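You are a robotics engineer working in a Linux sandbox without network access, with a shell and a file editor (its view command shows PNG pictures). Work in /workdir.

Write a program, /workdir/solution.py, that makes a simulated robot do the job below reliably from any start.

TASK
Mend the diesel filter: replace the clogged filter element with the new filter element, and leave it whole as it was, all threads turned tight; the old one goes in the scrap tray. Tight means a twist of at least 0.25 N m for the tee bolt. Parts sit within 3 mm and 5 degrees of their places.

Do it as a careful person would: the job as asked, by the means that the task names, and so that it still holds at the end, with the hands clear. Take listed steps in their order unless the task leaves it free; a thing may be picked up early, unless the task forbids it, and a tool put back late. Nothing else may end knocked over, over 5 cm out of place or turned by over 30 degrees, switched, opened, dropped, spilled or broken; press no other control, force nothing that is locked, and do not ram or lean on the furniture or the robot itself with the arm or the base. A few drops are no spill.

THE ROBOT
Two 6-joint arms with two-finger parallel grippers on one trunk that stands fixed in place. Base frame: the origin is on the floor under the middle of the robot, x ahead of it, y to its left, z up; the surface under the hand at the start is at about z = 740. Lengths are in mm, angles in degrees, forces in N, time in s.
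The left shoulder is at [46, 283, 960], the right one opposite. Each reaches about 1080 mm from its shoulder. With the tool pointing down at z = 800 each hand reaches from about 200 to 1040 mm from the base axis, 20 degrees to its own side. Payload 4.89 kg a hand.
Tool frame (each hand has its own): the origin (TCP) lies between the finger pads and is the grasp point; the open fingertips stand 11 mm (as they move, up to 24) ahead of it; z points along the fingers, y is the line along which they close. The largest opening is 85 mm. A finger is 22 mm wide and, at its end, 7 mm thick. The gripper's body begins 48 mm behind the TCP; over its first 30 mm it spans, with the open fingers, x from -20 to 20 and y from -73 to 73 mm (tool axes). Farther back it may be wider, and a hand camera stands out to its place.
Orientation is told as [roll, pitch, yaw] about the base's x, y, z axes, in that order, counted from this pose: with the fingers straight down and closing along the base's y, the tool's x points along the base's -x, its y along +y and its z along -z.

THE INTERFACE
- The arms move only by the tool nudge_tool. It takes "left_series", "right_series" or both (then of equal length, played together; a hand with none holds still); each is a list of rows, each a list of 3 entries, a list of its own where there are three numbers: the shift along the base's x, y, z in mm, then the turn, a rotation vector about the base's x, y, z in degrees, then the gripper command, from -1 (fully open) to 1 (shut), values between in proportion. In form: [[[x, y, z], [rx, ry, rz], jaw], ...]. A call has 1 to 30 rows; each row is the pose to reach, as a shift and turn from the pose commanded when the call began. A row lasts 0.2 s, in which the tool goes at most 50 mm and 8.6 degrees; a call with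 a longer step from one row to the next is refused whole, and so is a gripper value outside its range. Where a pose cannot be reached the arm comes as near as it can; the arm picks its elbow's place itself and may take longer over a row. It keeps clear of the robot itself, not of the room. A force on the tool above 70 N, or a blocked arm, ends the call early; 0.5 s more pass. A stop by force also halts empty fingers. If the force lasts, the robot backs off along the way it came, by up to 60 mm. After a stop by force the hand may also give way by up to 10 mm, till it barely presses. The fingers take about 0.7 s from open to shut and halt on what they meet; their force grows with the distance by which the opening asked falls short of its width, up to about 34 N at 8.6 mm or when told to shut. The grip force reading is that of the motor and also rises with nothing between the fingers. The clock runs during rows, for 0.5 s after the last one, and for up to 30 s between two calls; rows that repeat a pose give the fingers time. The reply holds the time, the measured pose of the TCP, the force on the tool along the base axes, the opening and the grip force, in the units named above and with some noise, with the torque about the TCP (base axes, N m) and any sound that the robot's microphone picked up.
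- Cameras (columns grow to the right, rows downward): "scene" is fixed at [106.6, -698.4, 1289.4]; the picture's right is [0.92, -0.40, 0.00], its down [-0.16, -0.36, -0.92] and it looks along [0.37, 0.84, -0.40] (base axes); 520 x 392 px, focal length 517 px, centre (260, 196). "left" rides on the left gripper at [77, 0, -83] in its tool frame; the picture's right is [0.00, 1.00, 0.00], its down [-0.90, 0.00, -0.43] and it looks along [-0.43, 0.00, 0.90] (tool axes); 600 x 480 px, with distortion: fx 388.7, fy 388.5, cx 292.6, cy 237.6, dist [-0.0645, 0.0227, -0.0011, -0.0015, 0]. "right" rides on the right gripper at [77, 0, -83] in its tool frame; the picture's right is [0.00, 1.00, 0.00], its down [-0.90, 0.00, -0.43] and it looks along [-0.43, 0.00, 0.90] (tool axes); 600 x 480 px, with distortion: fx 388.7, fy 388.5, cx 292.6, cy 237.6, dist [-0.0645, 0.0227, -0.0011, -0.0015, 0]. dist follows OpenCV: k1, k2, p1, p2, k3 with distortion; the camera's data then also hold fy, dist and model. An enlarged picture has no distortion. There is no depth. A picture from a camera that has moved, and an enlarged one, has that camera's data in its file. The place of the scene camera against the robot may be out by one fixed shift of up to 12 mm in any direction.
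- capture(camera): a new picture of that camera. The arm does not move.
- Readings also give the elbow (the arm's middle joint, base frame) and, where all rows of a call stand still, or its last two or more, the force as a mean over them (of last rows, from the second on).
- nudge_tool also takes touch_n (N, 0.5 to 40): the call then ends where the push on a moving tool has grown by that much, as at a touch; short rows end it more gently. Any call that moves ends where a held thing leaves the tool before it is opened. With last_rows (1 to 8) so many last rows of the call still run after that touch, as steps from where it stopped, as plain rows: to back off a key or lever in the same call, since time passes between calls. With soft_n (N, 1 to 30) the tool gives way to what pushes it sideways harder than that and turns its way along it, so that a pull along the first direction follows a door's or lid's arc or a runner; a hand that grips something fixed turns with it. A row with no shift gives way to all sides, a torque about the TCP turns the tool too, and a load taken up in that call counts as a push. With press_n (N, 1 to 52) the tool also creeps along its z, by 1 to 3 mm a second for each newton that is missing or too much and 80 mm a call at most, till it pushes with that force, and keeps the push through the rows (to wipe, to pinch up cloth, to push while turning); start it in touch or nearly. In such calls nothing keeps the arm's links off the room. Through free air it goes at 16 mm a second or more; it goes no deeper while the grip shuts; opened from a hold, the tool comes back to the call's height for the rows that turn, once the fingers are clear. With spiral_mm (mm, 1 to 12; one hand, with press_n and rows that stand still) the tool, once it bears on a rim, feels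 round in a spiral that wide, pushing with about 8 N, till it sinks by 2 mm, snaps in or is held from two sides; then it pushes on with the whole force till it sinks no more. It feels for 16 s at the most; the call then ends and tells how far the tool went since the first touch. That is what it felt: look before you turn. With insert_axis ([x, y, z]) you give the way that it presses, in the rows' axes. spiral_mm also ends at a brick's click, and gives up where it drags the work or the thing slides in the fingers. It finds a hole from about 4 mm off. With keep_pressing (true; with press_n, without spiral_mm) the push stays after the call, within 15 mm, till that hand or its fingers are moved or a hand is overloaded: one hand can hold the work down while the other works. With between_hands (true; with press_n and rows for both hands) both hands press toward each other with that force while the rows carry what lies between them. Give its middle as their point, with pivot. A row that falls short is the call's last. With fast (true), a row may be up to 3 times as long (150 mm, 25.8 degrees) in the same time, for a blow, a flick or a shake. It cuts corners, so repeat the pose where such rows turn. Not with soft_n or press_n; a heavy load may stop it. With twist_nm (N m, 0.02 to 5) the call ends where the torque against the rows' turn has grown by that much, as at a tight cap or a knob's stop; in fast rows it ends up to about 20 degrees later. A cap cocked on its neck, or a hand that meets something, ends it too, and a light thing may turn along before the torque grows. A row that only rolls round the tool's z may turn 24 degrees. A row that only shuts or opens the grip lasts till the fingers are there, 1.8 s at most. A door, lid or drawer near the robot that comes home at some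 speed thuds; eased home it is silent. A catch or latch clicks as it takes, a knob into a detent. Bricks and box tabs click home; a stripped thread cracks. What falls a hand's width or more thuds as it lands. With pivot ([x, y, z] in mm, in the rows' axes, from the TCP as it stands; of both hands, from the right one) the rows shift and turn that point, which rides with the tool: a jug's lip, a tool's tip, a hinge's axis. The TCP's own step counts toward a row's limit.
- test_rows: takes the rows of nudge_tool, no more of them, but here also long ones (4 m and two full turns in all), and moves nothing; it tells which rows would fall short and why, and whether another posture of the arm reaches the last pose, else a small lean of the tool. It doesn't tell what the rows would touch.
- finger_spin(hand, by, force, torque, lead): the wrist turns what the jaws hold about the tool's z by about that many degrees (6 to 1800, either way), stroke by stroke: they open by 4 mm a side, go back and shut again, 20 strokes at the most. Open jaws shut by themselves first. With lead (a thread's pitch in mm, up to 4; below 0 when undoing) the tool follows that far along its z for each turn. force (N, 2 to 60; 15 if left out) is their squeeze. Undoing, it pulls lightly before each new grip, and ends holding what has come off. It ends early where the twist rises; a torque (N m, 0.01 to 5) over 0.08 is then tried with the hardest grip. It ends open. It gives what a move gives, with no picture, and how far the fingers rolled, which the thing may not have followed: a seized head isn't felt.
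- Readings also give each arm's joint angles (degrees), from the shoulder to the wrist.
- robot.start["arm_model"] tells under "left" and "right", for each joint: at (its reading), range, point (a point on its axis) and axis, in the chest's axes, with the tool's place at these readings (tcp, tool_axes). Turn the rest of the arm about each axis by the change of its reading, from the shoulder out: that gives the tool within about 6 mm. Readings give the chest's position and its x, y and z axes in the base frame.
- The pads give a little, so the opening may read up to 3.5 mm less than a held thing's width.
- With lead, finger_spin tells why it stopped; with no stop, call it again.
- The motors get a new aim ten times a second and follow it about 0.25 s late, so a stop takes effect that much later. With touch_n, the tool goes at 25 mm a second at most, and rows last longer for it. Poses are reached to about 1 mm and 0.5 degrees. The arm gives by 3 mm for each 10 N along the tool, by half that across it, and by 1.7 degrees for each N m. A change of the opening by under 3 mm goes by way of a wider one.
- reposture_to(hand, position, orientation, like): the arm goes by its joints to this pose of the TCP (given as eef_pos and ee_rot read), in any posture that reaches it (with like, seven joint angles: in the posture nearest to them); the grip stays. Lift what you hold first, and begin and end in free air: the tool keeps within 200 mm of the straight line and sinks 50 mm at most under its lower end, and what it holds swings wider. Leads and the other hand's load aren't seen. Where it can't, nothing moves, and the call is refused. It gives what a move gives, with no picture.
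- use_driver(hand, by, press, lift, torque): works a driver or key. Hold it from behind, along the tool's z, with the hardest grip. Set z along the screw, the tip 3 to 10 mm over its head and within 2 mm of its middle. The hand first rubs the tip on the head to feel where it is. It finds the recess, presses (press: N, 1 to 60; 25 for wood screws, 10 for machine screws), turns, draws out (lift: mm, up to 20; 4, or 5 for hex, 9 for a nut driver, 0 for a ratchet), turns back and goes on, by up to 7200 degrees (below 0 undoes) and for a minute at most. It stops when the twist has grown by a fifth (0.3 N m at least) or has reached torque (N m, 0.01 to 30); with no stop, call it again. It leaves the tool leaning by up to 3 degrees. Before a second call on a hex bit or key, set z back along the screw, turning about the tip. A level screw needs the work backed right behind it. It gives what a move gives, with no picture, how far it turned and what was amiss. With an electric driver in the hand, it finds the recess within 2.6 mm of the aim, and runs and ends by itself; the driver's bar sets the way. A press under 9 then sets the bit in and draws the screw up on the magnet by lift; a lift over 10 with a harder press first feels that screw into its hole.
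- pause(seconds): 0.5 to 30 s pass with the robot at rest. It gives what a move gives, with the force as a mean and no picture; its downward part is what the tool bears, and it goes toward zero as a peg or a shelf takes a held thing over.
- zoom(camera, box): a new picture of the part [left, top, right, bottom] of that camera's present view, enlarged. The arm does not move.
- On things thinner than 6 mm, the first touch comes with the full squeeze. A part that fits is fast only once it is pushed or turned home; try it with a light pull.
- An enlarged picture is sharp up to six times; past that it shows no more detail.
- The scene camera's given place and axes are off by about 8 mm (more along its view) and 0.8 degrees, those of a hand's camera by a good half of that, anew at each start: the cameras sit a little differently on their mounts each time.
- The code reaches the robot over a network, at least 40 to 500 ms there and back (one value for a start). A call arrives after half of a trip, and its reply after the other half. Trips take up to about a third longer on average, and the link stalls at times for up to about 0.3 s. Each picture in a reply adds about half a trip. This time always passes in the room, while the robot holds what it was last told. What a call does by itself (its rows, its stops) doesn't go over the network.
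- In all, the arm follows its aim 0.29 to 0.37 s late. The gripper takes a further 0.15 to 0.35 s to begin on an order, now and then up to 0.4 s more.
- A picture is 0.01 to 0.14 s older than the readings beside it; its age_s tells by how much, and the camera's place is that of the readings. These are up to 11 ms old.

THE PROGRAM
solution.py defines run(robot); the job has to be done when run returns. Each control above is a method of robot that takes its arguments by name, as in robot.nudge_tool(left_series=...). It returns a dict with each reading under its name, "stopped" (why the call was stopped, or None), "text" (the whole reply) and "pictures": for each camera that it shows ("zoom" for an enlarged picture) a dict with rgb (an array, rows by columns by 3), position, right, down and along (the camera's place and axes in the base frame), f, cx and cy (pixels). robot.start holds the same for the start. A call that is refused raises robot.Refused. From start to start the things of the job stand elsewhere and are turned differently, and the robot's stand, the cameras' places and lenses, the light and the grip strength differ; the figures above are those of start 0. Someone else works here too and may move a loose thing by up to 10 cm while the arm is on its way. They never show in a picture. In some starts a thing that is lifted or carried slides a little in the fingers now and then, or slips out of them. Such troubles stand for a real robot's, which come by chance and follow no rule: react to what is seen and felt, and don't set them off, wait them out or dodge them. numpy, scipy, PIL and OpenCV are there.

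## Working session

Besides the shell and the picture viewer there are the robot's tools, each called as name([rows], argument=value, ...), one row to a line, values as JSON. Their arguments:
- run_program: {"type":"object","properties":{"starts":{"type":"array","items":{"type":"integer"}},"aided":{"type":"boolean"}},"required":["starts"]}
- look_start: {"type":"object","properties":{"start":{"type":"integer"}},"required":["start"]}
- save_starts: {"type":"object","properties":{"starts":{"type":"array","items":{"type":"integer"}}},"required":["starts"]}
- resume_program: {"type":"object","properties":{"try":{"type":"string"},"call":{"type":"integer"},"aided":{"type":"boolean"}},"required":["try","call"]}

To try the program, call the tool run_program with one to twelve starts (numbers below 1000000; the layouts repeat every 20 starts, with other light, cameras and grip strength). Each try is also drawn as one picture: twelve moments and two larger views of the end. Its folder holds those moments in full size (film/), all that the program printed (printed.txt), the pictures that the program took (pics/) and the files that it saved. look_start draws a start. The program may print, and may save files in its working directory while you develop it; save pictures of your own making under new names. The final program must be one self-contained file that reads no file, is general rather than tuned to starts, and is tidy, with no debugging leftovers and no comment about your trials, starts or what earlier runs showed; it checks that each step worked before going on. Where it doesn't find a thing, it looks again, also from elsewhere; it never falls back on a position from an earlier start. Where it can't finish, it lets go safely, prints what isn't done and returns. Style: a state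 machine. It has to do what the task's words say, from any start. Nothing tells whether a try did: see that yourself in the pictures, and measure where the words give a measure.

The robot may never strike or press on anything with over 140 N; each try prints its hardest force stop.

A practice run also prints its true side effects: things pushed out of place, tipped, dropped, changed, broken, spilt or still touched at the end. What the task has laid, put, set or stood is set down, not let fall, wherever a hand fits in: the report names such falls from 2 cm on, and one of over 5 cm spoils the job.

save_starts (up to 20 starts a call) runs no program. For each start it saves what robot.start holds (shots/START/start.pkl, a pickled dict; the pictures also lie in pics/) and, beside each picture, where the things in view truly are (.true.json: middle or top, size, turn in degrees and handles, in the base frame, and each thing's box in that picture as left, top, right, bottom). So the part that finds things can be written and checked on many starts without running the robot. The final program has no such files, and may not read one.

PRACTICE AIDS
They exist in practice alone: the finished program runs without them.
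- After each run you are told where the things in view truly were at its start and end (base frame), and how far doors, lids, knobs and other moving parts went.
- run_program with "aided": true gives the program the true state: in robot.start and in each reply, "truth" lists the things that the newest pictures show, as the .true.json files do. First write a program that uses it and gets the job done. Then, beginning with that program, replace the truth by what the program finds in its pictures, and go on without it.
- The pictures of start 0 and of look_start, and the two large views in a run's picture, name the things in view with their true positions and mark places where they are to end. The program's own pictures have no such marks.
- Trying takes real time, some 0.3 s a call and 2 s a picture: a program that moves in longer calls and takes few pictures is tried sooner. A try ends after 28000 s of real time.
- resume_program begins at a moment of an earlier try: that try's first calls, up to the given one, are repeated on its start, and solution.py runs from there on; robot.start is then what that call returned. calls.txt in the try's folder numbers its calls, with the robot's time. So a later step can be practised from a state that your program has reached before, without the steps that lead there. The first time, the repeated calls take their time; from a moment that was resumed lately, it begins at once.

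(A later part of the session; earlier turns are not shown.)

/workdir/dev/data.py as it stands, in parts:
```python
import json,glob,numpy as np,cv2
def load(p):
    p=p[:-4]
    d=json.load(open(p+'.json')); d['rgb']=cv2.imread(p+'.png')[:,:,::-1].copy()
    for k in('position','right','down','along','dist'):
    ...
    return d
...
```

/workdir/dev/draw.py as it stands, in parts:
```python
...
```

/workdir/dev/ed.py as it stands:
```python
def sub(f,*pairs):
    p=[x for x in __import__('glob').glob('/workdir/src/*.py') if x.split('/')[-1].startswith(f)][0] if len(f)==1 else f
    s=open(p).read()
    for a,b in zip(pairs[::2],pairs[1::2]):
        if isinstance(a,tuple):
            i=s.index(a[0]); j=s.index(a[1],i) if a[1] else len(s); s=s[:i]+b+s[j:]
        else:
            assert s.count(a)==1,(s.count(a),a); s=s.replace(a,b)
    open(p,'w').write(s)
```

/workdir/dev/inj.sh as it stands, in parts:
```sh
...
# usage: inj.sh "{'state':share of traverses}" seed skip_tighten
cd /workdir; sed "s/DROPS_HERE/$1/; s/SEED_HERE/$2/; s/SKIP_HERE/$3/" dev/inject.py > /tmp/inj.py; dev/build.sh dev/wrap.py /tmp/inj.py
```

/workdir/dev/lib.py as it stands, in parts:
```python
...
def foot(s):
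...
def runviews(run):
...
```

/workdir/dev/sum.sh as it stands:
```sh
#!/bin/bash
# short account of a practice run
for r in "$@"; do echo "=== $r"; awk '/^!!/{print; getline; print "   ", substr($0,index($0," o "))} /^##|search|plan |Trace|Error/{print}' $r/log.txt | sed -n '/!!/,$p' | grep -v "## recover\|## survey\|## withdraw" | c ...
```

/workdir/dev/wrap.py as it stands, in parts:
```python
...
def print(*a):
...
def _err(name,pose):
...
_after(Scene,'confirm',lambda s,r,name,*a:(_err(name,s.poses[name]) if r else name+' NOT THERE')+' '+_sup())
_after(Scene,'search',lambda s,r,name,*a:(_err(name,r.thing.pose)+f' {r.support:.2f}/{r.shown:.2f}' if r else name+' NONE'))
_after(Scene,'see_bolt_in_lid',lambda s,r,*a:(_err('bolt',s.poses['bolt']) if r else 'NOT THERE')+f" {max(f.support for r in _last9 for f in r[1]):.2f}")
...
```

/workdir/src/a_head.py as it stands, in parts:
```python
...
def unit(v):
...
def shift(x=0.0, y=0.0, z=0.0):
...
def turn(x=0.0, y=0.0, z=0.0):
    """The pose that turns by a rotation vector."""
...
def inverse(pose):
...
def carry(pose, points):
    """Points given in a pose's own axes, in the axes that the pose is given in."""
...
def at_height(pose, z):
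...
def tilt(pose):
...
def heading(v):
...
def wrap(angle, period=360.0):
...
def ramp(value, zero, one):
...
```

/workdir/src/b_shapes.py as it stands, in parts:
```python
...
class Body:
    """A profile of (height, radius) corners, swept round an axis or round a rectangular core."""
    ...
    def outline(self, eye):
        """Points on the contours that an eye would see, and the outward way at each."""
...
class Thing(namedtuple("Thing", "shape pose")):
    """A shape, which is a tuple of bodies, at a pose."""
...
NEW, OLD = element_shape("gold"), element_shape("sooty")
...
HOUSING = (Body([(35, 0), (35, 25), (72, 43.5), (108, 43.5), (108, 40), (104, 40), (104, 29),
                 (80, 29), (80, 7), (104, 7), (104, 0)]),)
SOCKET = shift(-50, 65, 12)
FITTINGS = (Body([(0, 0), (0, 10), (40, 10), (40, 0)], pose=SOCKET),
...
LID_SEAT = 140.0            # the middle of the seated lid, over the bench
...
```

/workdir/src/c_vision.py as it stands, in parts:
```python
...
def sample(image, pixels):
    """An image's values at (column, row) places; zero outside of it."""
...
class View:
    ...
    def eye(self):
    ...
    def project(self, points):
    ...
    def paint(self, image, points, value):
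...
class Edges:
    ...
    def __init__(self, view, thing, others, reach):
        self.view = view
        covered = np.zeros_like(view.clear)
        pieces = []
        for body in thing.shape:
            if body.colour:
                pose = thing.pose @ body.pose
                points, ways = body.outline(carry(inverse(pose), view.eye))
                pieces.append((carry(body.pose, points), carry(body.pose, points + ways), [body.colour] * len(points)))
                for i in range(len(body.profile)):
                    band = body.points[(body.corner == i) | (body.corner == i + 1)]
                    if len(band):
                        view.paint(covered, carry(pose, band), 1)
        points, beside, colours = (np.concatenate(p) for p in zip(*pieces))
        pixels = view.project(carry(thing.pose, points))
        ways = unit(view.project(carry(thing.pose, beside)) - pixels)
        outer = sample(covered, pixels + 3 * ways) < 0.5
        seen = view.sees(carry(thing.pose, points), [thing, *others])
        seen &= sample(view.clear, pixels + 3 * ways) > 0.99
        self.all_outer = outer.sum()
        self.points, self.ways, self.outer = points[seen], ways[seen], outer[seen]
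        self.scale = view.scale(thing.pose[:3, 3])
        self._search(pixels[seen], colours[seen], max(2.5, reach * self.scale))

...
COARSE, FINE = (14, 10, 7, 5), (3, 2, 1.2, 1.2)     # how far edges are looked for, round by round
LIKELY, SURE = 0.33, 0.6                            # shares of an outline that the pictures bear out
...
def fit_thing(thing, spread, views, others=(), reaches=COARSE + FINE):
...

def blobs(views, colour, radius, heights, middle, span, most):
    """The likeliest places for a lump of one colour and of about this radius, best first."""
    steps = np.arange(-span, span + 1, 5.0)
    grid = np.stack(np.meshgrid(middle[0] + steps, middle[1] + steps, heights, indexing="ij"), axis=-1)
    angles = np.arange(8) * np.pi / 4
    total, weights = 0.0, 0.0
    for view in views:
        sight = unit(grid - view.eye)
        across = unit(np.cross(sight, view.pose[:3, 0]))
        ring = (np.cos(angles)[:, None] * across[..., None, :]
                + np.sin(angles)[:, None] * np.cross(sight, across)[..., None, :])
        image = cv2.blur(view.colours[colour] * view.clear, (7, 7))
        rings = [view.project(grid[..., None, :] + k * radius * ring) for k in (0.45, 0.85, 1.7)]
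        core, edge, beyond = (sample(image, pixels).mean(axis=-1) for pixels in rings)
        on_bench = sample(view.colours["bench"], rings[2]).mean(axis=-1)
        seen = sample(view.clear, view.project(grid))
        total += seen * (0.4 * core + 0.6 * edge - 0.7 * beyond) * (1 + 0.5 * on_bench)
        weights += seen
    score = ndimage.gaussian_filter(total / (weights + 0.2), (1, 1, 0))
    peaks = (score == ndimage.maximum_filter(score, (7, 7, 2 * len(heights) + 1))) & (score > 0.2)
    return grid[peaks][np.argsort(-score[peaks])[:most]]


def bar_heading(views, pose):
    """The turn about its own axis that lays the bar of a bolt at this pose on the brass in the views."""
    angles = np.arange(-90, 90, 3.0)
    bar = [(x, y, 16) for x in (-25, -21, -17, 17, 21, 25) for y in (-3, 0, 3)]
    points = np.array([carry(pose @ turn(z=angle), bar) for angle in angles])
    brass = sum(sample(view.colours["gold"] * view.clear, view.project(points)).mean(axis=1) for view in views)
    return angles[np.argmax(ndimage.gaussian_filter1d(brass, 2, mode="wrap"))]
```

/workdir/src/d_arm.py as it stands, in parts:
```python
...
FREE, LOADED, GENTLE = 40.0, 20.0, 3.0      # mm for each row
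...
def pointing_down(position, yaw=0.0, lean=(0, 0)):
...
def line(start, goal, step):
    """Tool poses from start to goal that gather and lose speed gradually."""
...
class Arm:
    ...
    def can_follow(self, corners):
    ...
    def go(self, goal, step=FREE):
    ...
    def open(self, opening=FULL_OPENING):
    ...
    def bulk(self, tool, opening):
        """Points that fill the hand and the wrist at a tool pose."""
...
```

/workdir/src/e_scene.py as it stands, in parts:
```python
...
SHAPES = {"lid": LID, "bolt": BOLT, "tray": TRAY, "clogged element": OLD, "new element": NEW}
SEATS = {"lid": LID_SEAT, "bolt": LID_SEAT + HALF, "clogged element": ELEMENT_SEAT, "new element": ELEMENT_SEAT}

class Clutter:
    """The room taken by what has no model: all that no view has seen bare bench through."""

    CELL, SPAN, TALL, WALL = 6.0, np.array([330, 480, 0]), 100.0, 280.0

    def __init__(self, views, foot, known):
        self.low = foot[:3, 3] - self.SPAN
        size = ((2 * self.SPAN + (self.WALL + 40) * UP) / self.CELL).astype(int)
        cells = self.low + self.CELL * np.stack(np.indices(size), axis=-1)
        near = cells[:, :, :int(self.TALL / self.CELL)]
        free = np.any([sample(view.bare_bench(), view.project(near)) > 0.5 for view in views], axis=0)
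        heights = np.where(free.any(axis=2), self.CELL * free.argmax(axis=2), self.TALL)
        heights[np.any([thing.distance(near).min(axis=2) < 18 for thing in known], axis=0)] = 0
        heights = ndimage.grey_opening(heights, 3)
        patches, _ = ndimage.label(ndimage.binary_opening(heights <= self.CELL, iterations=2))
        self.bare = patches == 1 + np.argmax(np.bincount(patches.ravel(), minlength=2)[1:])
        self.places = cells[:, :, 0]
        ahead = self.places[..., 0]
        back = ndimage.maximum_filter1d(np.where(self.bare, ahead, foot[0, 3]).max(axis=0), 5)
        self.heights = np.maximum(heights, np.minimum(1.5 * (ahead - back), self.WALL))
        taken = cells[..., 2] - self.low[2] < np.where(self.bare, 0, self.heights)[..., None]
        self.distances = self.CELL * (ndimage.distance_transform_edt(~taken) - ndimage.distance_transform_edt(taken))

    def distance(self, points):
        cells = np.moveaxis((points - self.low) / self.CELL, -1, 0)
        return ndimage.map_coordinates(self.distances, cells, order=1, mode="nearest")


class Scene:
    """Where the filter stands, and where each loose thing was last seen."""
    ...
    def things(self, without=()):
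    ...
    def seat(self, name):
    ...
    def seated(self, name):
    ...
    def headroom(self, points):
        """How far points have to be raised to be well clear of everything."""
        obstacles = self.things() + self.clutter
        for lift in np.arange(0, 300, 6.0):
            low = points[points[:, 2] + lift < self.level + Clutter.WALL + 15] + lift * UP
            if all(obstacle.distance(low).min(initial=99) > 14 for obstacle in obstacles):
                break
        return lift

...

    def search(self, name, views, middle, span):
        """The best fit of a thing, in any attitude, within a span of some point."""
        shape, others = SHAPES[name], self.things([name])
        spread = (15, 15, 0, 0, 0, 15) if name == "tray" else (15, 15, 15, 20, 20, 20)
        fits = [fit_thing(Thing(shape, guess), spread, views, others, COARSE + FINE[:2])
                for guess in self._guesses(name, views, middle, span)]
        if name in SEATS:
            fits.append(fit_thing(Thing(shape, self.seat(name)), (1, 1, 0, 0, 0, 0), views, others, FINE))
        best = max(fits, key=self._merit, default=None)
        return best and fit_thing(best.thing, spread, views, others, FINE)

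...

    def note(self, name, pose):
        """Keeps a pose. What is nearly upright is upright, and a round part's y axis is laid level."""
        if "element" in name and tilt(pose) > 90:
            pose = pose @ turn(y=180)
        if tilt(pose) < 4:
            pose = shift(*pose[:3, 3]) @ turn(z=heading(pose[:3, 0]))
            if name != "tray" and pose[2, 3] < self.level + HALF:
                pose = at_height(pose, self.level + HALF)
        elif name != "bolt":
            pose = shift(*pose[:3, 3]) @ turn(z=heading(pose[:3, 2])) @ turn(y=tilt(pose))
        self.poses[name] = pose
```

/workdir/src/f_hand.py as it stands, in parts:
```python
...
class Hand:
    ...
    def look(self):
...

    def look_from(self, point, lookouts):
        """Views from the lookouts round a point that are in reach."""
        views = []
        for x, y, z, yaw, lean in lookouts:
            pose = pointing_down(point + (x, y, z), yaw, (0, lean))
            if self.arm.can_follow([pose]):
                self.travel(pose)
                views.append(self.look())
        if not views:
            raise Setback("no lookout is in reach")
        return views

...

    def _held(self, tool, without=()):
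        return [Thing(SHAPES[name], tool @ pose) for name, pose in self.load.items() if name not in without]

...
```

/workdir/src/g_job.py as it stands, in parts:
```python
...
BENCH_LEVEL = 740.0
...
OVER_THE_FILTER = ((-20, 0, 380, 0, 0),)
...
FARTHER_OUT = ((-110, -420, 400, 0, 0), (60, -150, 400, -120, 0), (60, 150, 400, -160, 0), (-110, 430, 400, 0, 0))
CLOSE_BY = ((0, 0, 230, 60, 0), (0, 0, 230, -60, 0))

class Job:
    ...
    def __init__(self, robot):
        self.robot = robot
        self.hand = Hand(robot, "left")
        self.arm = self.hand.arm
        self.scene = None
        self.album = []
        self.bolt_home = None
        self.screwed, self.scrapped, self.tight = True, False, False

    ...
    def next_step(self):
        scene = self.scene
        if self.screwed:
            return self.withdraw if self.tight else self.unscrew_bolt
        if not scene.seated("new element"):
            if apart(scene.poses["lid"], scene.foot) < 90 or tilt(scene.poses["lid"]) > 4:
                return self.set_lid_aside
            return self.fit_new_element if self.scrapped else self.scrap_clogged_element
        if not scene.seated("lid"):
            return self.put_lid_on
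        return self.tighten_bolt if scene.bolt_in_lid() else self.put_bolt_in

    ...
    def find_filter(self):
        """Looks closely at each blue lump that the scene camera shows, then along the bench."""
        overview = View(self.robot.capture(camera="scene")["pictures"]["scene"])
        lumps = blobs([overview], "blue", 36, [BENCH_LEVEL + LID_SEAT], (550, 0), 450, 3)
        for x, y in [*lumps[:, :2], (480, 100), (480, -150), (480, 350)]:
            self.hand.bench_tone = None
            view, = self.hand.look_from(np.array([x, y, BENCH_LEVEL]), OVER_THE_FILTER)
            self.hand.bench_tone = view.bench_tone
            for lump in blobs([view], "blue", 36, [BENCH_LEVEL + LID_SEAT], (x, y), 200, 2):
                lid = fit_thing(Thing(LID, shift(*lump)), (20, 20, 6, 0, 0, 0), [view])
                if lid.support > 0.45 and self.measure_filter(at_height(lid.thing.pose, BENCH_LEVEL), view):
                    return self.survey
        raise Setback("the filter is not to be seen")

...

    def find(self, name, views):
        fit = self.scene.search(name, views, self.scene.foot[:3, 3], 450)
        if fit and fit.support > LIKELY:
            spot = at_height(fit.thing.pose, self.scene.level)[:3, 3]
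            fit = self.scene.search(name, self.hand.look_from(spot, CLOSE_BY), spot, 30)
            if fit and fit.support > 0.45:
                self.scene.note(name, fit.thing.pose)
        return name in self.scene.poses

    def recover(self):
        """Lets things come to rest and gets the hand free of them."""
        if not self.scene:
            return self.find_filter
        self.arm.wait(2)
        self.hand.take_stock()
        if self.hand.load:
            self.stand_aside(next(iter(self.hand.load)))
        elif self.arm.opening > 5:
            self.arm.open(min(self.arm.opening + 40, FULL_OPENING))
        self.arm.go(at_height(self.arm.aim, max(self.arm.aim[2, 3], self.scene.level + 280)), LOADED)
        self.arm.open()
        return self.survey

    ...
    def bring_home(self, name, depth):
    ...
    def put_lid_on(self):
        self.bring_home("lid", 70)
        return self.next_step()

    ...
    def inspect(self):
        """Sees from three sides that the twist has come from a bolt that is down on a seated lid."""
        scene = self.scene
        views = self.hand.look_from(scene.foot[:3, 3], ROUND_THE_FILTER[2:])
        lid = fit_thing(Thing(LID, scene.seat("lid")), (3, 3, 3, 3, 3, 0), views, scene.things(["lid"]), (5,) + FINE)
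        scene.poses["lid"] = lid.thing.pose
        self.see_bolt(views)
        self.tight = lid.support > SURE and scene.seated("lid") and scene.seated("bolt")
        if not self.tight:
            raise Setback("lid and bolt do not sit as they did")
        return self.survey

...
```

```bash
cd /workdir; dev/sum.sh runs/019_*
```

```text
=== runs/019_start0
!! drop injected at row 4 of 8 [0.0, -0.0, -71.0]
     o 0.0   clog[320, -85, 780]y-92t0
##   setback: the part slipped out of the fingers
##   setback: stopped in row 3 (left hand): the held thing left the tool; the commanded pose is now the measured one
    search clogged element [526.8, -199.3, 796.5] tilt 93.0 yaw 176 err [206.8, -114.3, 16.5] true tilt 0 0.60/0.64 (5.0s)
    search clogged element [528.0, -202.3, 766.5] tilt 107.3 yaw -95 err [208.0, -117.3, -13.5] true tilt 0 0.29/0.96 (1.0s)
    search clogged element [319.8, -85.5, 780.7] tilt 0.4 yaw 4 err [-0.2, -0.5, 0.7] true tilt 0 0.90/0.58 (12.1s)
    search clogged element [320.1, -85.4, 779.1] tilt 0.1 yaw 27 err [0.1, -0.4, -0.9] true tilt 0 0.95/1.00 (0.5s)
## scrap clogged element
    plan (21, 54, 85) pick [-3.0, 0.0, 0.0] put [-3.0, 0.0, 0.0] at [320.3, -66.0, 779.7] (0.6s)
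## fit new element
    plan (21, 54, 85) pick [-2.0, 0.0, 0.0] put [-2.0, 0.0, 0.0] at [469.9, 89.9, 855.7] (1.5s)
!! drop injected at row 7 of 14 [16.0, 132.0, -0.0]
     o 0.0   new [412, -94, 776]y70t180 tray[320, -66, 752]y-90t0
##   setback: the part slipped out of the fingers
    search new element [412.0, -94.5, 775.6] tilt 0.2 yaw -153 err [0.0, -0.5, -0.4] true tilt 180 0.95/0.62 (5.4s)
    search new element [411.8, -94.3, 774.0] tilt 0.7 yaw -63 err [-0.2, -0.3, -2.0] true tilt 180 0.90/1.00 (0.5s)
## fit new element
    plan (21, 54, 85) pick [-3.0, 0.0, 0.0] put [-3.0, 0.0, 0.0] at [469.9, 89.9, 855.7] (0.9s)
## put lid on
    plan (44, 34, 64) pick [-75.0, 0.0, 0.0] put [-75.0, 0.0, 0.0] at [469.9, 89.9, 879.7] (0.4s)
## tighten bolt
## Done: the filter is mended.
=== runs/019_start1
=== runs/019_start2
!! drop injected at row 4 of 8 [0.0, 0.0, -71.0]
     o 0.1   clog[320, -86, 780]y-91t0
##   setback: the part slipped out of the fingers
##   setback: stopped in row 3 (left hand): the held thing left the tool; the commanded pose is now the measured one
    search clogged element [531.1, -192.9, 785.2] tilt 29.1 yaw -37 err [211.1, -106.9, 5.2] true tilt 0 0.59/0.61 (4.7s)
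    search clogged element [550.3, -192.8, 768.8] tilt 9.2 yaw -45 err [230.3, -106.8, -11.2] true tilt 0 0.51/1.00 (0.5s)
## scrap clogged element
    plan (21, 54, 85) pick [-38.0, 2.0, 6.0] put [-38.0, 9.0, 12.0] at [320.5, -66.4, 779.8] (0.6s)
##   setback: the hand met something on its way to the clogged element
    search clogged element [512.8, -199.2, 816.8] tilt 94.1 yaw 4 err [192.8, -113.2, 36.8] true tilt 0 0.60/0.61 (5.7s)
    search clogged element [546.1, -189.8, 796.9] tilt 68.9 yaw -1 err [226.1, -103.8, 16.9] true tilt 0 0.23/0.93 (0.5s)
    search clogged element [320.5, -86.2, 780.4] tilt 0.2 yaw 36 err [0.5, -0.2, 0.4] true tilt 0 0.92/0.55 (10.4s)
    search clogged element [320.5, -86.1, 779.6] tilt 0.1 yaw 19 err [0.5, -0.1, -0.4] true tilt 0 0.97/1.00 (0.5s)
## scrap clogged element
    plan (21, 54, 85) pick [4.0, 0.0, 0.0] put [4.0, 0.0, 0.0] at [320.4, -66.6, 779.8] (0.6s)
## fit new element
    plan (21, 54, 85) pick [25.0, 0.0, 0.0] put [25.0, 0.0, 0.0] at [470.1, 89.5, 855.8] (1.6s)
!! drop injected at row 8 of 12 [24.0, 146.0, -0.0]
     o 54.9   new [465, 84, 883]y111t6
##   setback: the new element does not go down
    plan (21, 54, 85) pick [26.0, 0.0, -4.0] put [26.0, 1.0, -3.0] at [470.1, -90.5, 775.8] (0.0s)
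## fit new element
    plan (21, 54, 85) pick [-4.0, 0.0, 0.0] put [-4.0, 0.0, 0.0] at [470.1, 89.5, 855.8] (1.6s)
## put lid on
    plan (44, 34, 64) pick [-60.0, 0.0, 0.0] put [-60.0, 0.0, 0.0] at [470.1, 89.5, 879.8] (0.4s)
## tighten bolt
## Done: the filter is mended.
=== runs/019_start3
=== runs/019_start4
!! drop injected at row 0 of 8 [0.0, 0.0, -6.0]
     o 0.2  thud clog[320, -32, 780]y-91t0
##   setback: the part slipped out of the fingers
##   setback: stopped in row 3 (left hand): the held thing left the tool; the commanded pose is now the measured one
    search clogged element [518.3, -134.3, 810.7] tilt 78.7 yaw 98 err [198.3, -102.3, 30.7] true tilt 0 0.51/0.63 (5.3s)
    search clogged element [546.5, -138.0, 793.1] tilt 71.5 yaw -33 err [226.5, -106.0, 13.1] true tilt 0 0.24/0.96 (0.8s)
    search clogged element [319.7, -32.0, 781.6] tilt 0.1 yaw 0 err [-0.3, 0.0, 1.6] true tilt 0 0.82/0.58 (12.2s)
    search clogged element [320.1, -32.2, 779.9] tilt 0.1 yaw 9 err [0.1, -0.2, -0.1] true tilt 0 0.95/1.00 (0.6s)
## scrap clogged element
    plan (21, 54, 85) pick [-6.0, 0.0, 0.0] put [-6.0, 0.0, 0.0] at [320.2, -15.4, 780.6] (0.6s)
## fit new element
    plan (21, 54, 85) pick [-2.0, 0.0, 0.0] put [-2.0, 0.0, 0.0] at [470.2, 140.1, 856.6] (1.2s)
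!! drop injected at row 2 of 14 [2.0, 38.0, -0.0]
     o 0.0  thud new [468, -37, 776]y-74t0
##   setback: the part slipped out of the fingers
    search new element [468.4, -36.8, 776.0] tilt 0.5 yaw -53 err [0.4, 0.2, 0.0] true tilt 0 0.93/0.70 (5.6s)
    search new element [468.2, -36.6, 774.5] tilt 0.5 yaw -26 err [0.2, 0.4, -1.5] true tilt 0 0.93/1.00 (0.6s)
## fit new element
    plan (21, 54, 85) pick [4.0, 0.0, 0.0] put [4.0, 0.0, 0.0] at [470.2, 140.1, 856.6] (2.1s)
## put lid on
    plan (44, 34, 64) pick [75.0, 0.0, 0.0] put [75.0, 0.0, 0.0] at [470.2, 140.1, 880.6] (0.4s)
## tighten bolt
## Done: the filter is mended.
=== runs/019_start5
!! drop injected at row 4 of 8 [-0.0, -0.0, -73.0]
     o 0.4   clog[441, 30, 780]y-100t0
##   setback: the part slipped out of the fingers
##   setback: stopped in row 3 (left hand): the held thing left the tool; the commanded pose is now the measured one
    search clogged element [441.8, 30.2, 780.3] tilt 0.3 yaw -88 err [0.8, 0.2, 0.3] true tilt 0 0.94/0.63 (6.8s)
    search clogged element [441.6, 30.2, 779.9] tilt 0.1 yaw -24 err [0.6, 0.2, -0.1] true tilt 0 0.93/1.00 (0.5s)
## scrap clogged element
    plan (21, 54, 85) pick [6.0, 0.0, 0.0] put [6.0, 0.0, 0.0] at [420.7, 34.6, 780.0] (0.6s)
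## fit new element
    plan (21, 54, 85) pick [6.0, 0.0, 0.0] put [6.0, 0.0, 0.0] at [570.3, 189.9, 856.0] (1.4s)
!! drop injected at row 4 of 13 [4.0, 80.0, -0.0]
     o 0.0  thud new [542, -11, 767]y10t90
##   setback: the part slipped out of the fingers
    search new element [543.5, -11.7, 765.2] tilt 91.0 yaw 12 err [1.5, -0.7, -1.8] true tilt 90 0.95/0.60 (5.1s)
    search new element [542.6, -11.2, 765.7] tilt 89.3 yaw -169 err [0.6, -0.2, -1.3] true tilt 90 0.94/1.00 (0.6s)
## fit new element
    plan (21, 54, 85) pick [101.0, -44.0, -8.0] put [56.0, 37.0, -25.0] at [570.3, 9.9, 776.0] (0.3s)
## fit new element
    plan (21, 54, 85) pick [-4.0, 0.0, 0.0] put [-4.0, 0.0, 0.0] at [570.3, 189.9, 856.0] (1.5s)
## put lid on
    plan (44, 34, 64) pick [-75.0, 0.0, 0.0] put [-75.0, 0.0, 0.0] at [570.3, 189.9, 880.0] (0.4s)
## tighten bolt
## Done: the filter is mended.
=== runs/019_start6
!! drop injected at row 6 of 14 [-82.0, -85.0, -0.0]
     o 0.0  thud, thud, thud clog[594, 141, 27]y18t90
##   setback: the part slipped out of the fingers
    search clogged element [625.7, -150.8, 796.2] tilt 93.0 yaw 177 err [14.7, -296.8, 769.2] true tilt 90 0.59/0.64 (5.3s)
    search clogged element [623.4, -157.7, 783.4] tilt 113.5 yaw -119 err [12.4, -303.7, 756.4] true tilt 90 0.26/1.00 (1.0s)
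    search clogged element [629.6, -198.7, 790.2] tilt 93.9 yaw -175 err [18.6, -344.7, 763.2] true tilt 90 0.38/0.49 (12.1s)
##   setback: the arm fell short of its aim
    search clogged element [632.7, -195.5, 788.1] tilt 36.2 yaw 49 err [21.7, -341.5, 761.1] true tilt 90 0.49/0.58 (5.4s)
##   setback: the arm fell short of its aim
    search clogged element [630.7, -151.0, 788.2] tilt 93.4 yaw 178 err [19.7, -297.0, 761.2] true tilt 90 0.57/0.64 (5.8s)
    search clogged element [630.5, -152.4, 776.0] tilt 90.1 yaw -150 err [19.5, -298.4, 749.0] true tilt 90 0.12/1.00 (0.8s)
    search clogged element [619.7, 473.4, 768.0] tilt 90.4 yaw -40 err [8.7, 327.4, 741.0] true tilt 90 0.35/0.54 (12.2s)
    search clogged element [619.7, 473.6, 762.6] tilt 89.7 yaw -86 err [8.7, 327.6, 735.6] true tilt 90 0.36/1.00 (0.5s)
##   setback: the clogged element is not to be seen
## Not done: the clogged element is not in the scrap tray; the new element is not in the housing; the lid is not back on; the tee bolt has not been tightened
=== runs/019_start7
```

```bash
cd /workdir && for s in 1 7; do ls runs/019_start$s; cat runs/019_start$s/printed.txt | tail; tail -4 runs/019_start$s/log.txt | cut -c1-200; tail -3 runs/019_start$s/calls.txt | cut -c1-300; done; sed -n '/scrap clogged/,$p' runs/019_start3/log.txt | grep -v test_rows| cut -c1-200 | head -60; grep -B4 "fell short" runs/019_start6/log.txt | cut -c1-200; nproc; free -g
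```

```text
calls.txt
film
film.png
log.txt
pics
printed.txt
solution.py
42 60.5 19  [319.3, -64.6, 968.4] [0.0, 0.0, -60.0] F [0.0, 0.8, -0.1] T -0.02 o 85.2   
43 picture 12 
    search tray [320.0, -64.7, 751.7] tilt 0.0 yaw -0 err [-0.0, 0.3, -0.3] true tilt 0 0.96/1.00 (0.2s)
    confirm new element NOT THERE 0.33/1.00 0.96/1.00 (0.0s)
41 56.0 s test_rows
42 60.5 s nudge_tool
43 60.5 s capture
calls.txt
film
film.png
log.txt
pics
printed.txt
solution.py
42 65.1 19  [370.4, -16.1, 971.6] [0.0, -0.1, -59.9] F [0.4, 1.5, 0.2] T -0.01 o 85.3   
43 picture 12 
    search tray [370.2, -15.5, 752.4] tilt 0.0 yaw -0 err [0.2, -0.5, 0.4] true tilt 0 0.93/1.00 (0.3s)
    confirm new element NOT THERE 0.93/1.00 0.93/1.00 (0.0s)
41 60.5 s test_rows
42 65.1 s nudge_tool
43 65.3 s capture
## scrap clogged element
    plan (21, 54, 85) pick [-0.0, 0.0, 0.0] put [-0.0, 0.0, 0.0] at [420.7, -65.1, 780.1] (0.7s)
128 264.4 1  [569.9, -90.3, 900.4] [0.0, -0.1, -74.9] F [-0.03, -0.11, -0.03] T 0.03 o 85.4   
129 266.2 5  [570.7, -90.5, 942.1] [0.0, -0.1, -74.9] F [0.2, 0.1, 0.2] T 0.03 o 85.4   
130 269.6 13  [571.1, 90.1, 941.6] [0.1, -0.4, -0.6] F [0.5, 0.3, 0.0] T -0.01 o 85.4   
131 picture 20 clog[570, 90, 856]y-90t0
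    confirm clogged element [570.5, 90.1, 856.1] tilt 0.0 yaw -0 err [0.5, 0.1, 0.1] true tilt 0 0.56/0.84 0.56/0.84 (0.1s)
132 271.5 4  [570.2, 90.1, 932.3] [0.1, -0.4, -0.6] F [-0.1, -1.1, 0.1] T -0.01 o 85.4   
133 276.5 21 {'touch_n': 4.0} [570.9, 90.7, 877.7] [-0.3, -0.2, -0.1] F [0.5, -0.6, -0.1] T 0.0 o 85.4   
134 picture 21 
    confirm clogged element [570.8, 89.9, 856.1] tilt 0.0 yaw -0 err [0.8, -0.1, 0.1] true tilt 0 0.49/0.80 0.49/0.80 (0.1s)
135 279.2 2  [571.3, 90.6, 878.0] [-0.3, -0.1, -0.1] F [0.3, -0.21, 1.75] T 0.02 o 54.0   
136 281.8 6  [570.3, 90.7, 925.6] [-0.3, -0.1, -0.1] F [-0.1, -0.4, 1.0] T -0.01 o 0.1 : the held thing left the tool;   clog[570, 90, 856]y-89t0
##   setback: the part slipped out of the fingers
## recover
137 pause  
138 286.9 8  [570.3, 90.5, 1020.5] [-0.3, -0.1, -0.1] F [-0.1, -0.2, 0.7] T -0.02 o 0.1   
139 288.8 1  [570.3, 90.5, 1020.4] [-0.3, -0.1, -0.1] F [-0.11, -0.04, 0.07] T -0.02 o 85.1   
## survey
141 291.0 6  [570.7, 91.5, 1130.3] [-0.3, -0.1, -0.1] F [0.6, -0.3, -0.4] T 0.01 o 85.1   
142 293.7 10  [459.7, 309.1, 1130.0] [-0.1, 0.1, -0.1] F [0.6, 0.2, 0.3] T 0.01 o 85.1   
143 picture 22 
145 296.8 9  [430.8, 89.6, 1130.2] [0.0, 0.1, -0.1] F [-0.6, 0.6, -0.1] T -0.03 o 85.1   
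146 picture 23 
148 299.8 9  [450.0, -129.4, 1130.8] [0.0, 0.1, -0.1] F [0.1, 0.3, -0.1] T 0.01 o 85.1   
149 picture 24 
    confirm lid [570.7, -90.5, 776.1] tilt 0.0 yaw 0 err [0.7, -0.5, 0.1] true tilt 0 0.92/0.59 0.92/0.59 (0.2s)
    see_bolt_in_lid bolt [570.8, -90.5, 793.8] tilt 0.0 yaw -85 err [-0.2, -1.5, 0.8] true tilt 0 0.84 (0.7s)
    confirm tray [420.7, -65.5, 752.1] tilt 0.0 yaw -0 err [0.7, -0.5, 0.1] true tilt 0 0.71/0.74 0.71/0.74 (0.2s)
    confirm clogged element NOT THERE 0.71/0.74 0.71/0.74 (0.0s)
    search clogged element [570.2, 90.7, 857.1] tilt 3.1 yaw 28 err [0.2, 0.7, 1.1] true tilt 0 0.78/0.72 (5.4s)
151 309.7 11  [570.7, 90.9, 1129.6] [0.1, 0.1, 60.2] F [0.3, 0.5, 0.4] T 0.03 o 85.1   
152 312.0 8  [570.7, 90.6, 970.4] [0.1, 0.1, 60.2] F [0.3, -0.1, -0.6] T -0.01 o 85.1   
153 picture 25 
155 317.1 19  [570.1, 90.6, 970.2] [-0.1, 0.1, -59.8] F [-0.1, 0.4, -0.1] T -0.01 o 85.1   
156 picture 26 
    search clogged element [572.9, 90.3, 856.6] tilt 4.6 yaw 6 err [2.9, 0.3, 0.6] true tilt 0 0.65/0.83 (0.5s)
    confirm new element [668.9, 39.9, 776.1] tilt 0.0 yaw 44 err [0.9, -1.1, 0.1] true tilt 0 0.84/0.60 0.84/0.60 (0.2s)
## scrap clogged element
    plan (21, 54, 85) pick [-3.0, -0.0, -5.0] put [-3.0, 0.0, 0.0] at [420.7, -65.5, 780.1] (0.6s)
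158 321.8 11  [570.9, 90.3, 970.0] [-0.2, -4.7, -3.1] F [0.1, -0.2, 0.3] T 0.01 o 85.1   
159 323.4 4  [571.2, 90.1, 942.7] [-0.2, -4.7, -3.2] F [-0.1, 1.2, 0.1] T 0.0 o 85.1   
160 picture 27 
    confirm clogged element [559.6, 90.8, 869.6] tilt 4.6 yaw 179 err [-10.4, 0.8, 13.6] true tilt 0 0.50/0.92 0.68/0.76 (0.1s)
##   setback: the clogged element is no longer where it was
## recover
161 pause  
162 328.6 7  [570.4, 90.5, 1020.4] [-0.2, -4.7, -3.2] F [0.1, 0.0, 0.1] T 0.0 o 85.1   
## survey
164 330.7 6  [571.0, 90.4, 1130.9] [-0.2, -4.7, -3.2] F [0.7, 0.5, -0.9] T 0.01 o 85.1   
165 333.5 10  [460.8, 310.1, 1130.1] [0.0, 0.0, -0.1] F [-0.9, -0.7, 0.0] T -0.01 o 85.1   
166 picture 28 
168 336.6 9  [430.4, 88.8, 1129.9] [0.0, 0.0, -0.1] F [0.4, -0.1, -0.6] T 0.01 o 85.1   
169 picture 29 
171 339.6 9  [450.7, -130.0, 1129.3] [0.0, 0.0, -0.1] F [0.2, -0.7, -0.2] T -0.01 o 85.1   
172 picture 30 
    confirm lid [570.8, -90.4, 776.1] tilt 0.0 yaw 0 err [0.8, -0.4, 0.1] true tilt 0 0.92/0.59 0.92/0.59 (0.2s)
    see_bolt_in_lid bolt [571.1, -90.2, 794.0] tilt 0.0 yaw -87 err [0.1, -1.2, 1.0] true tilt 0 0.82 (0.7s)
    confirm tray [420.9, -65.4, 752.1] tilt 0.0 yaw -0 err [0.9, -0.4, 0.1] true tilt 0 0.74/0.74 0.73/0.74 (0.2s)
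    confirm clogged element [572.2, 90.0, 857.0] tilt 4.6 yaw -165 err [2.2, 0.0, 1.0] true tilt 0 0.35/0.74 0.69/0.76 (0.2s)
170 picture 30 
    search clogged element [629.6, -198.7, 790.2] tilt 93.9 yaw -175 err [18.6, -344.7, 763.2] true tilt 90 0.38/0.49 (12.1s)
171 test_rows every row is in reach 
172 375.4 23  [622.6, -168.8, 1138.2] [-0.5, -0.1, 57.7] F [0.6, 0.6, 0.7] T -0.03 o 85.2   
##   setback: the arm fell short of its aim
--
    confirm clogged element NOT THERE 0.82/0.71 0.83/0.71 (0.0s)
    search clogged element [632.7, -195.5, 788.1] tilt 36.2 yaw 49 err [21.7, -341.5, 761.1] true tilt 90 0.49/0.58 (5.4s)
184 test_rows every row is in reach 
185 400.5 11  [612.7, -182.5, 1129.3] [-0.1, -0.1, 53.8] F [-0.3, -0.2, -0.1] T 0.0 o 85.2   
##   setback: the arm fell short of its aim
2
               total        used        free      shared  buff/cache   available
Mem:               3           0           3           0           0           3
Swap:              0           0           0
```

View /workdir/view/a.png

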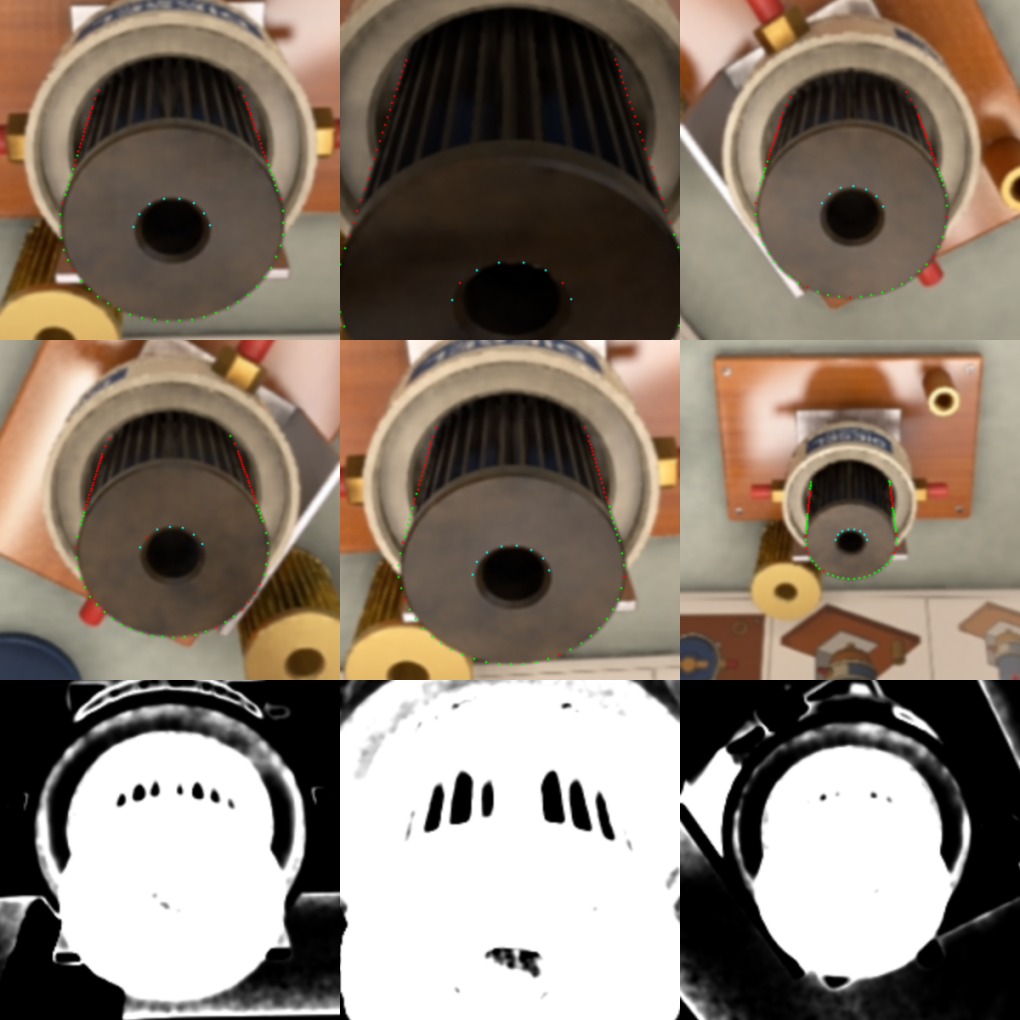

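```bash
cd /workdir && grep -B1 -h "left the tool" runs/0{0,1}[0-8]_*/log.txt runs/009_*/log.txt 2>/dev/null | cut -c1-190 | head -30; grep -l "left the tool" runs/*/printed.txt runs/*/log.txt; cat dev/slides.py | head -30
```

```text
152 339.4 2  [475.1, -100.4, 796.3] [0.2, 0.1, -10.8] F [-0.08, -0.02, 0.03] T 0.02 o 53.2   
153 342.2 10  [475.1, -101.0, 917.9] [0.1, -0.1, -10.8] F [0.8, 0.6, 0.2] T -0.03 o 0.1 ): the held thing left the tool;  new [463, -116, 776]y-178t0
runs/010_start10/printed.txt
runs/010_start3/printed.txt
runs/019_start0/printed.txt
runs/019_start2/printed.txt
runs/019_start4/printed.txt
runs/019_start5/printed.txt
runs/018_start21/log.txt
runs/019_start0/log.txt
runs/019_start2/log.txt
runs/019_start3/log.txt
runs/019_start4/log.txt
runs/019_start5/log.txt
import json,glob,sys,numpy as np
from scipy.spatial.transform import Rotation as Rot
D=np.diag([-1.,1,-1])
for f in sorted(glob.glob(f'runs/{sys.argv[1]}_*/log.jsonl'),key=lambda s:int(s.split('start')[1].split('/')[0])):
    L=[json.loads(l) for l in open(f)]
    print(f.split('/')[1],'grip',max(l.get('left_finger_force',0) for l in L))
    prev=None; rest={}
    for i,l in enumerate(L):
        ex=[k for k in l if not k.startswith(('left','stopped')) and k not in('stopped','time','kind','tag','true','taken')]
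        if ex: print('  ',i,l.get('time'),{k:l[k] for k in ex})
        if l['kind']!='move': continue
        p=np.array(l['left_eef_pos']); R=Rot.from_euler('xyz',l['left_ee_rot'],degrees=True).as_matrix()@D
        held=None
        if l['left_finger_force']>10:
            o=l['left_opening']
            for k,w in(('bolt',22),('lid',75),('old',54),('new',54)):
                if k in l['true'] and abs(o-w)<8 and np.linalg.norm(l['true'][k][0]-p)<80: held=k
        cur=None
        if held:
            t=l['true'][held]; cur=(held,R.T@(t[0]-p),t[2])
            if prev and prev[0]==held and (np.linalg.norm(prev[1]-cur[1])>1.6 or abs(prev[2]-cur[2])>1):
                print('  ',i,l['time'],l['tag'],held,prev[1].round(1),prev[2],'->',cur[1].round(1),cur[2],'o',l['left_opening'],'z',p[2],'touch' if l['stopped'] else '')
            rest.pop(held,None)
        prev=cur
        for k,t in l['true'].items():
            if k==held: continue
            if k in rest and np.linalg.norm(np.array(t[0])-rest[k])>5: print('  ',i,l['time'],l['tag'],'MOVED',k,rest[k],t,'hand',p,l['left_opening'])
            rest[k]=t[0]
```

```bash
cd /workdir && for s in 3 10; do grep -B2 -A1 "left the tool" runs/010_start$s/printed.txt | cut -c1-260; done; grep -l "slipped" runs/*/printed.txt; for f in $(grep -l slipped runs/01[1-6]_*/log.txt); do grep -B3 slipped $f | cut -c1-200; done
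```

```text
strokes 13
LOST held lid stopped in row 9 (left hand): the held thing left the tool; the commanded pose is now the measured one
strokes 14
LOST held lid stopped in row 9 (left hand): the held thing left the tool; the commanded pose is now the measured one
runs/015_start7/printed.txt
runs/018_start21/printed.txt
runs/019_start0/printed.txt
runs/019_start2/printed.txt
runs/019_start3/printed.txt
runs/019_start4/printed.txt
runs/019_start5/printed.txt
runs/019_start6/printed.txt
## recover
218 pause  lid[519, 139, 884]y-90t0
219 429.4 7  [520.1, 139.0, 1001.6] [0.0, 0.2, -75.1] F [-0.8, -0.4, -1.2] T 0.02 o 21.5   lid[521, 140, 880]y-90t0 bolt[520, 139, 930]y-88t0
##   setback: the part slipped out of the fingers
```

```bash
cd /workdir && cat > /tmp/e.py <<'EOF'
exec(open('dev/ed.py').read())
sub('b','''                 (80, 29), (80, 7), (104, 7), (104, 0)]),)''','''                 (80, 29), (80, 7), (104, 7), (104, 0)]),
           Body([(103, 29), (103, 31), (104, 31), (104, 29)], "sooty"))''')
sub('c',('        covered = np.zeros_like(view.clear)','        points, beside, colours'),'''        bodies = [body for body in thing.shape if body.colour]
        covered = np.zeros_like(view.clear)
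        for alike in (thing, *others):
            for body in alike.shape:
                if body in bodies or body.colour == bodies[0].colour:
                    for band in body.bands():
                        view.paint(covered, carry(alike.pose @ body.pose, band), 1)
        pieces = []
        for body in bodies:
            points, ways = body.outline(carry(inverse(thing.pose @ body.pose), view.eye))
            pieces.append((carry(body.pose, points), carry(body.pose, points + ways), [body.colour] * len(points)))
''',('def blobs','def bar_heading'),'''def lumpiness(views, colour, radius, places):
    """How much each place looks like the middle of a lump of one colour and of about this radius."""
    angles = np.arange(8) * np.pi / 4
    total, weights = 0.0, 0.0
    for view in views:
        sight = unit(places - view.eye)
        across = unit(np.cross(sight, view.pose[:3, 0]))
        ring = (np.cos(angles)[:, None] * across[..., None, :]
                + np.sin(angles)[:, None] * np.cross(sight, across)[..., None, :])
        image = cv2.blur(view.colours[colour] * view.clear, (7, 7))
        rings = [view.project(places[..., None, :] + k * radius * ring) for k in (0.45, 0.85, 1.7)]
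        core, edge, beyond = (sample(image, pixels).mean(axis=-1) for pixels in rings)
        on_bench = sample(view.colours["bench"], rings[2]).mean(axis=-1)
        seen = sample(view.clear, view.project(places))
        total += seen * (0.4 * core + 0.6 * edge - 0.7 * beyond) * (1 + 0.5 * on_bench)
        weights += seen
    return total / (weights + 0.2)


def lumps(views, colour, radius, heights, middle, span):
    """The likely places for such a lump within a span of some point, best first."""
    steps = np.arange(-span, span + 1, 5.0)
    grid = np.stack(np.meshgrid(middle[0] + steps, middle[1] + steps, heights, indexing="ij"), axis=-1)
    score = np.dstack([lumpiness(views, colour, radius, grid[:, :, i]) for i in range(len(heights))])
    score = ndimage.gaussian_filter(score, (1, 1, 0))
    peaks = (score == ndimage.maximum_filter(score, (7, 7, 9))) & (score > 0.2)
    return grid[peaks][np.argsort(-score[peaks])]


''')
sub('g','''        lumps = blobs([overview], "blue", 36, [BENCH_LEVEL + LID_SEAT], (550, 0), 450, 3)
        for x, y in [*lumps[:, :2],''','''        spots = lumps([overview], "blue", 36, [BENCH_LEVEL + LID_SEAT], (550, 0), 450)
        for x, y in [*spots[:3, :2],''','''for lump in blobs([view], "blue", 36, [BENCH_LEVEL + LID_SEAT], (x, y), 200, 2):''','''for lump in lumps([view], "blue", 36, [BENCH_LEVEL + LID_SEAT], (x, y), 200)[:2]:''',
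('    def find(self','    def recover'),'''    def find(self, name, views):
        """Looks closely at each spot where the views suggest the thing."""
        scene = self.scene
        for hint in scene.search(name, views, scene.foot[:3, 3], 450)[:3]:
            spot = at_height(hint.thing.pose, scene.level)[:3, 3]
            close = self.hand.look_from(spot, CLOSE_BY, enough=2)
            fits = close and scene.search(name, close, spot, 30, hint.thing.pose)
            if fits and fits[0].support > SURE:
                scene.note(name, fits[0].thing.pose)
                return True
        return False

''','''CLOSE_BY = ((0, 0, 230, 60, 0), (0, 0, 230, -60, 0))''','''CLOSE_BY = ((0, 0, 230, 60, 0), (0, 0, 230, -60, 0), (0, 0, 230, -150, 0), (-40, 0, 230, 0, 0))''',
'''            view, = self.hand.look_from(np.array([x, y, BENCH_LEVEL]), OVER_THE_FILTER)
            self.hand.bench_tone = view.bench_tone
            for lump in''','''            views = self.hand.look_from(np.array([x, y, BENCH_LEVEL]), OVER_THE_FILTER)
            if not views:
                continue
            view = views[0]
            self.hand.bench_tone = view.bench_tone
            for lump in''',
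'''        self.screwed, self.scrapped, self.tight = True, False, False''','''        self.screwed, self.scrapped, self.closed, self.tight = True, False, False, False''',
'''        if not scene.seated("lid"):
            return self.put_lid_on''','''        if not (self.closed and scene.seated("lid")):
            return self.put_lid_on''',
'''        self.bring_home("lid", 70)
''','''        self.closed = False
        self.bring_home("lid", 70)
        self.closed = True
''','''        self.tight = lid.support > SURE and''','''        self.tight = self.closed = lid.support > SURE and''')
sub('f',('    def look_from','    def _held'),'''    def look_from(self, point, lookouts, enough=None):
        """Views from the lookouts round a point that are in reach."""
        views = []
        for x, y, z, yaw, lean in lookouts:
            route = self._route(pointing_down(point + (x, y, z), yaw, (0, lean)))
            if len(views) != enough and self.arm.can_follow(route):
                self.travel(route[-1])
                views.append(self.look())
        return views

    def travel(self, goal):
        for corner in self._route(goal):
            self.arm.go(corner, LOADED if self.load else FREE)

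    def _route(self, goal):
        """Up, across and down, no higher than it takes to clear everything."""
        arm = self.arm
        low = min(arm.aim[2, 3], goal[2, 3])
        swept = [points for tool in line(at_height(arm.aim, low), at_height(goal, low), 20)
                 for points in (arm.bulk(tool, arm.opening), *(held.points() for held in self._held(tool)))]
        clear = low + (self.scene.headroom(np.vstack(swept)) if self.scene else 0)
        return [at_height(pose, max(pose[2, 3], clear)) for pose in (arm.aim, goal)] + [goal]

''')
sub('e','''        for lift in np.arange(0, 300, 6.0):''','''        for lift in np.arange(0, 300, 6.0) + max(self.level + 14 - points[:, 2].min(), 0):''',
('    def search','    def note'),'''    def search(self, name, views, middle, span, hint=None):
        """The likely fits of a thing, in any attitude, within a span of some point, best first."""
        shape, others = SHAPES[name], self.things([name])
        spread = (15, 15, 0, 0, 0, 15) if name == "tray" else (15, 15, 15, 20, 20, 20)
        groups = [[shift(*spot) @ attitude for attitude in ATTITUDES[name]]
                  for spot in self._spots(name, views, middle, span)[:5]]
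        fits = []
        for guesses in groups + [[pose] for pose in (hint, self.seat(name) if name in SEATS else None) if pose is not None]:
            rough = [fit_thing(Thing(shape, guess), spread, views, others, COARSE + FINE[:2]) for guess in guesses]
            fits.append(fit_thing(max(rough, key=self._merit).thing, spread, views, others, FINE))
        return sorted((fit for fit in fits if self._merit(fit) > LIKELY), key=self._merit, reverse=True)

    def _merit(self, fit):
        sunk = self.level - fit.thing.points()[:, 2].min()
        return fit.support * ramp(fit.shown, 0, 0.3) * ramp(sunk, 15, 5)

    def _spots(self, name, views, middle, span):
        """The lumps of a thing's colour that are neither part of the clutter nor in mid-air."""
        heights = [0] if name == "tray" else np.arange(27, 200, 10)
        spots = lumps(views, SHAPES[name][0].colour, RADII[name], self.level + np.array(heights), middle, span)
        offsets = spots - self.foot[:3, 3]
        possible = (offsets[:, 2] < 80) | (np.linalg.norm(offsets[:, :2], axis=1) < 70)
        for clutter in self.clutter:
            possible &= clutter.distance(spots) > 0
        return spots[possible]

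''','''        if tilt(pose) < 4:
            pose = shift(*pose[:3, 3]) @ turn(z=heading(pose[:3, 0]))''','''        if name in SEATS and np.linalg.norm(pose[:3, 3] - self.seat(name)[:3, 3]) < 3 and tilt(pose) < 6:
            pose = self.seat(name) @ turn(z=heading(pose[:3, 0]))
        elif tilt(pose) < 4:
            pose = shift(*pose[:3, 3]) @ turn(z=heading(pose[:3, 0]))''',
'''

class Clutter:''','''RADII = {"lid": 36, "bolt": 13, "tray": 52, "clogged element": 28, "new element": 28}


def attitudes(tilts, period):
    return [np.eye(4)] + [turn(z=yaw) @ turn(y=lean) for lean in tilts for yaw in range(0, period, 45)]


ATTITUDES = {"lid": attitudes((90, 130), 360), "bolt": attitudes((90,), 360), "tray": [turn(z=yaw) for yaw in (-30, 0, 30)],
             "clogged element": attitudes((90,), 180), "new element": attitudes((90,), 180)}


class Clutter:''')
sub('dev/wrap.py','''(_err(name,r.thing.pose)+f' {r.support:.2f}/{r.shown:.2f}' if r else''','''(_err(name,r[0].thing.pose)+f' {r[0].support:.2f}/{r[0].shown:.2f} '+str([round(f.support,2) for f in r[1:]]) if r else''')
EOF
python /tmp/e.py; cat > /tmp/t.py <<'EOF'
exec(open('dev/lib.py').read())
import resource
def scene_at(run,k):
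    st,get,keys=runviews(run); sc=Scene(st['foot']); sc.poses=dict(get(15).poses)
    sc.clutter=[Clutter([get(i) for i in range(2,11)],sc.foot,sc.things())]; sc.poses=dict(get(k).poses); return sc,get
for run,kss in (('3',[(22,23,24),(25,26)]),('0',[(24,25,26)]),('2',[(24,25,26),(27,28)]),('4',[(24,25,26)]),('6',[(22,23,24)])):
  for ks in kss:
    sc,get=scene_at('runs/019_start'+run,ks[0]); vs=[get(k) for k in ks]; t=time.process_time()
    r=sc.search('clogged element',vs,*((sc.foot[:3,3],450) if len(ks)==3 else (vs[0].tool[:3,3],30)))
    print(run,ks,vs[-1].true['clogged element'],[(f.thing.pose[:3,3].round(),round(tilt(f.thing.pose)),round(f.support,2)) for f in r],round(time.process_time()-t))
sc,get=scene_at('runs/019_start3',20)
for k in (20,21): print(fit_thing(Thing(OLD,sc.seat('clogged element')),(3,3,0,0,0,0),[get(k)],sc.things(['clogged element']),FINE)[1:])
print(resource.getrusage(0).ru_maxrss/1e3)
EOF
python /tmp/t.py
```

```text
Traceback (most recent call last):
  File "/tmp/t.py", line 9, in <module>
    r=sc.search('clogged element',vs,*((sc.foot[:3,3],450) if len(ks)==3 else (vs[0].tool[:3,3],30)))
  File "src/e_scene.py", line 141, in search
    rough = [fit_thing(Thing(shape, guess), spread, views, others, COARSE + FINE[:2]) for guess in guesses]
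             ~~~~~~~~~^^^^^^^^^^^^^^^^^^^^^^^^^^^^^^^^^^^^^^^^^^^^^^^^^^^^^^^^^^^^^^^
  File "src/c_vision.py", line 208, in fit_thing
    return fit_things(lambda x: [thing.at(nudged(thing.pose, x))], spread, views, others, reaches)[1][0]
           ~~~~~~~~~~^^^^^^^^^^^^^^^^^^^^^^^^^^^^^^^^^^^^^^^^^^^^^^^^^^^^^^^^^^^^^^^^^^^^^^^^^^^^^
  File "src/c_vision.py", line 182, in fit_things
    edges = edges_of(model(x), reach)
  File "src/c_vision.py", line 175, in edges_of
    return [[Edges(view, thing, [*things[:i], *things[i + 1:], *others], reach) for view in views]
             ~~~~~^^^^^^^^^^^^^^^^^^^^^^^^^^^^^^^^^^^^^^^^^^^^^^^^^^^^^^^^^^^^^
  File "src/c_vision.py", line 113, in __init__
    for band in body.bands():
                ^^^^^^^^^^
AttributeError: 'Body' object has no attribute 'bands'
```

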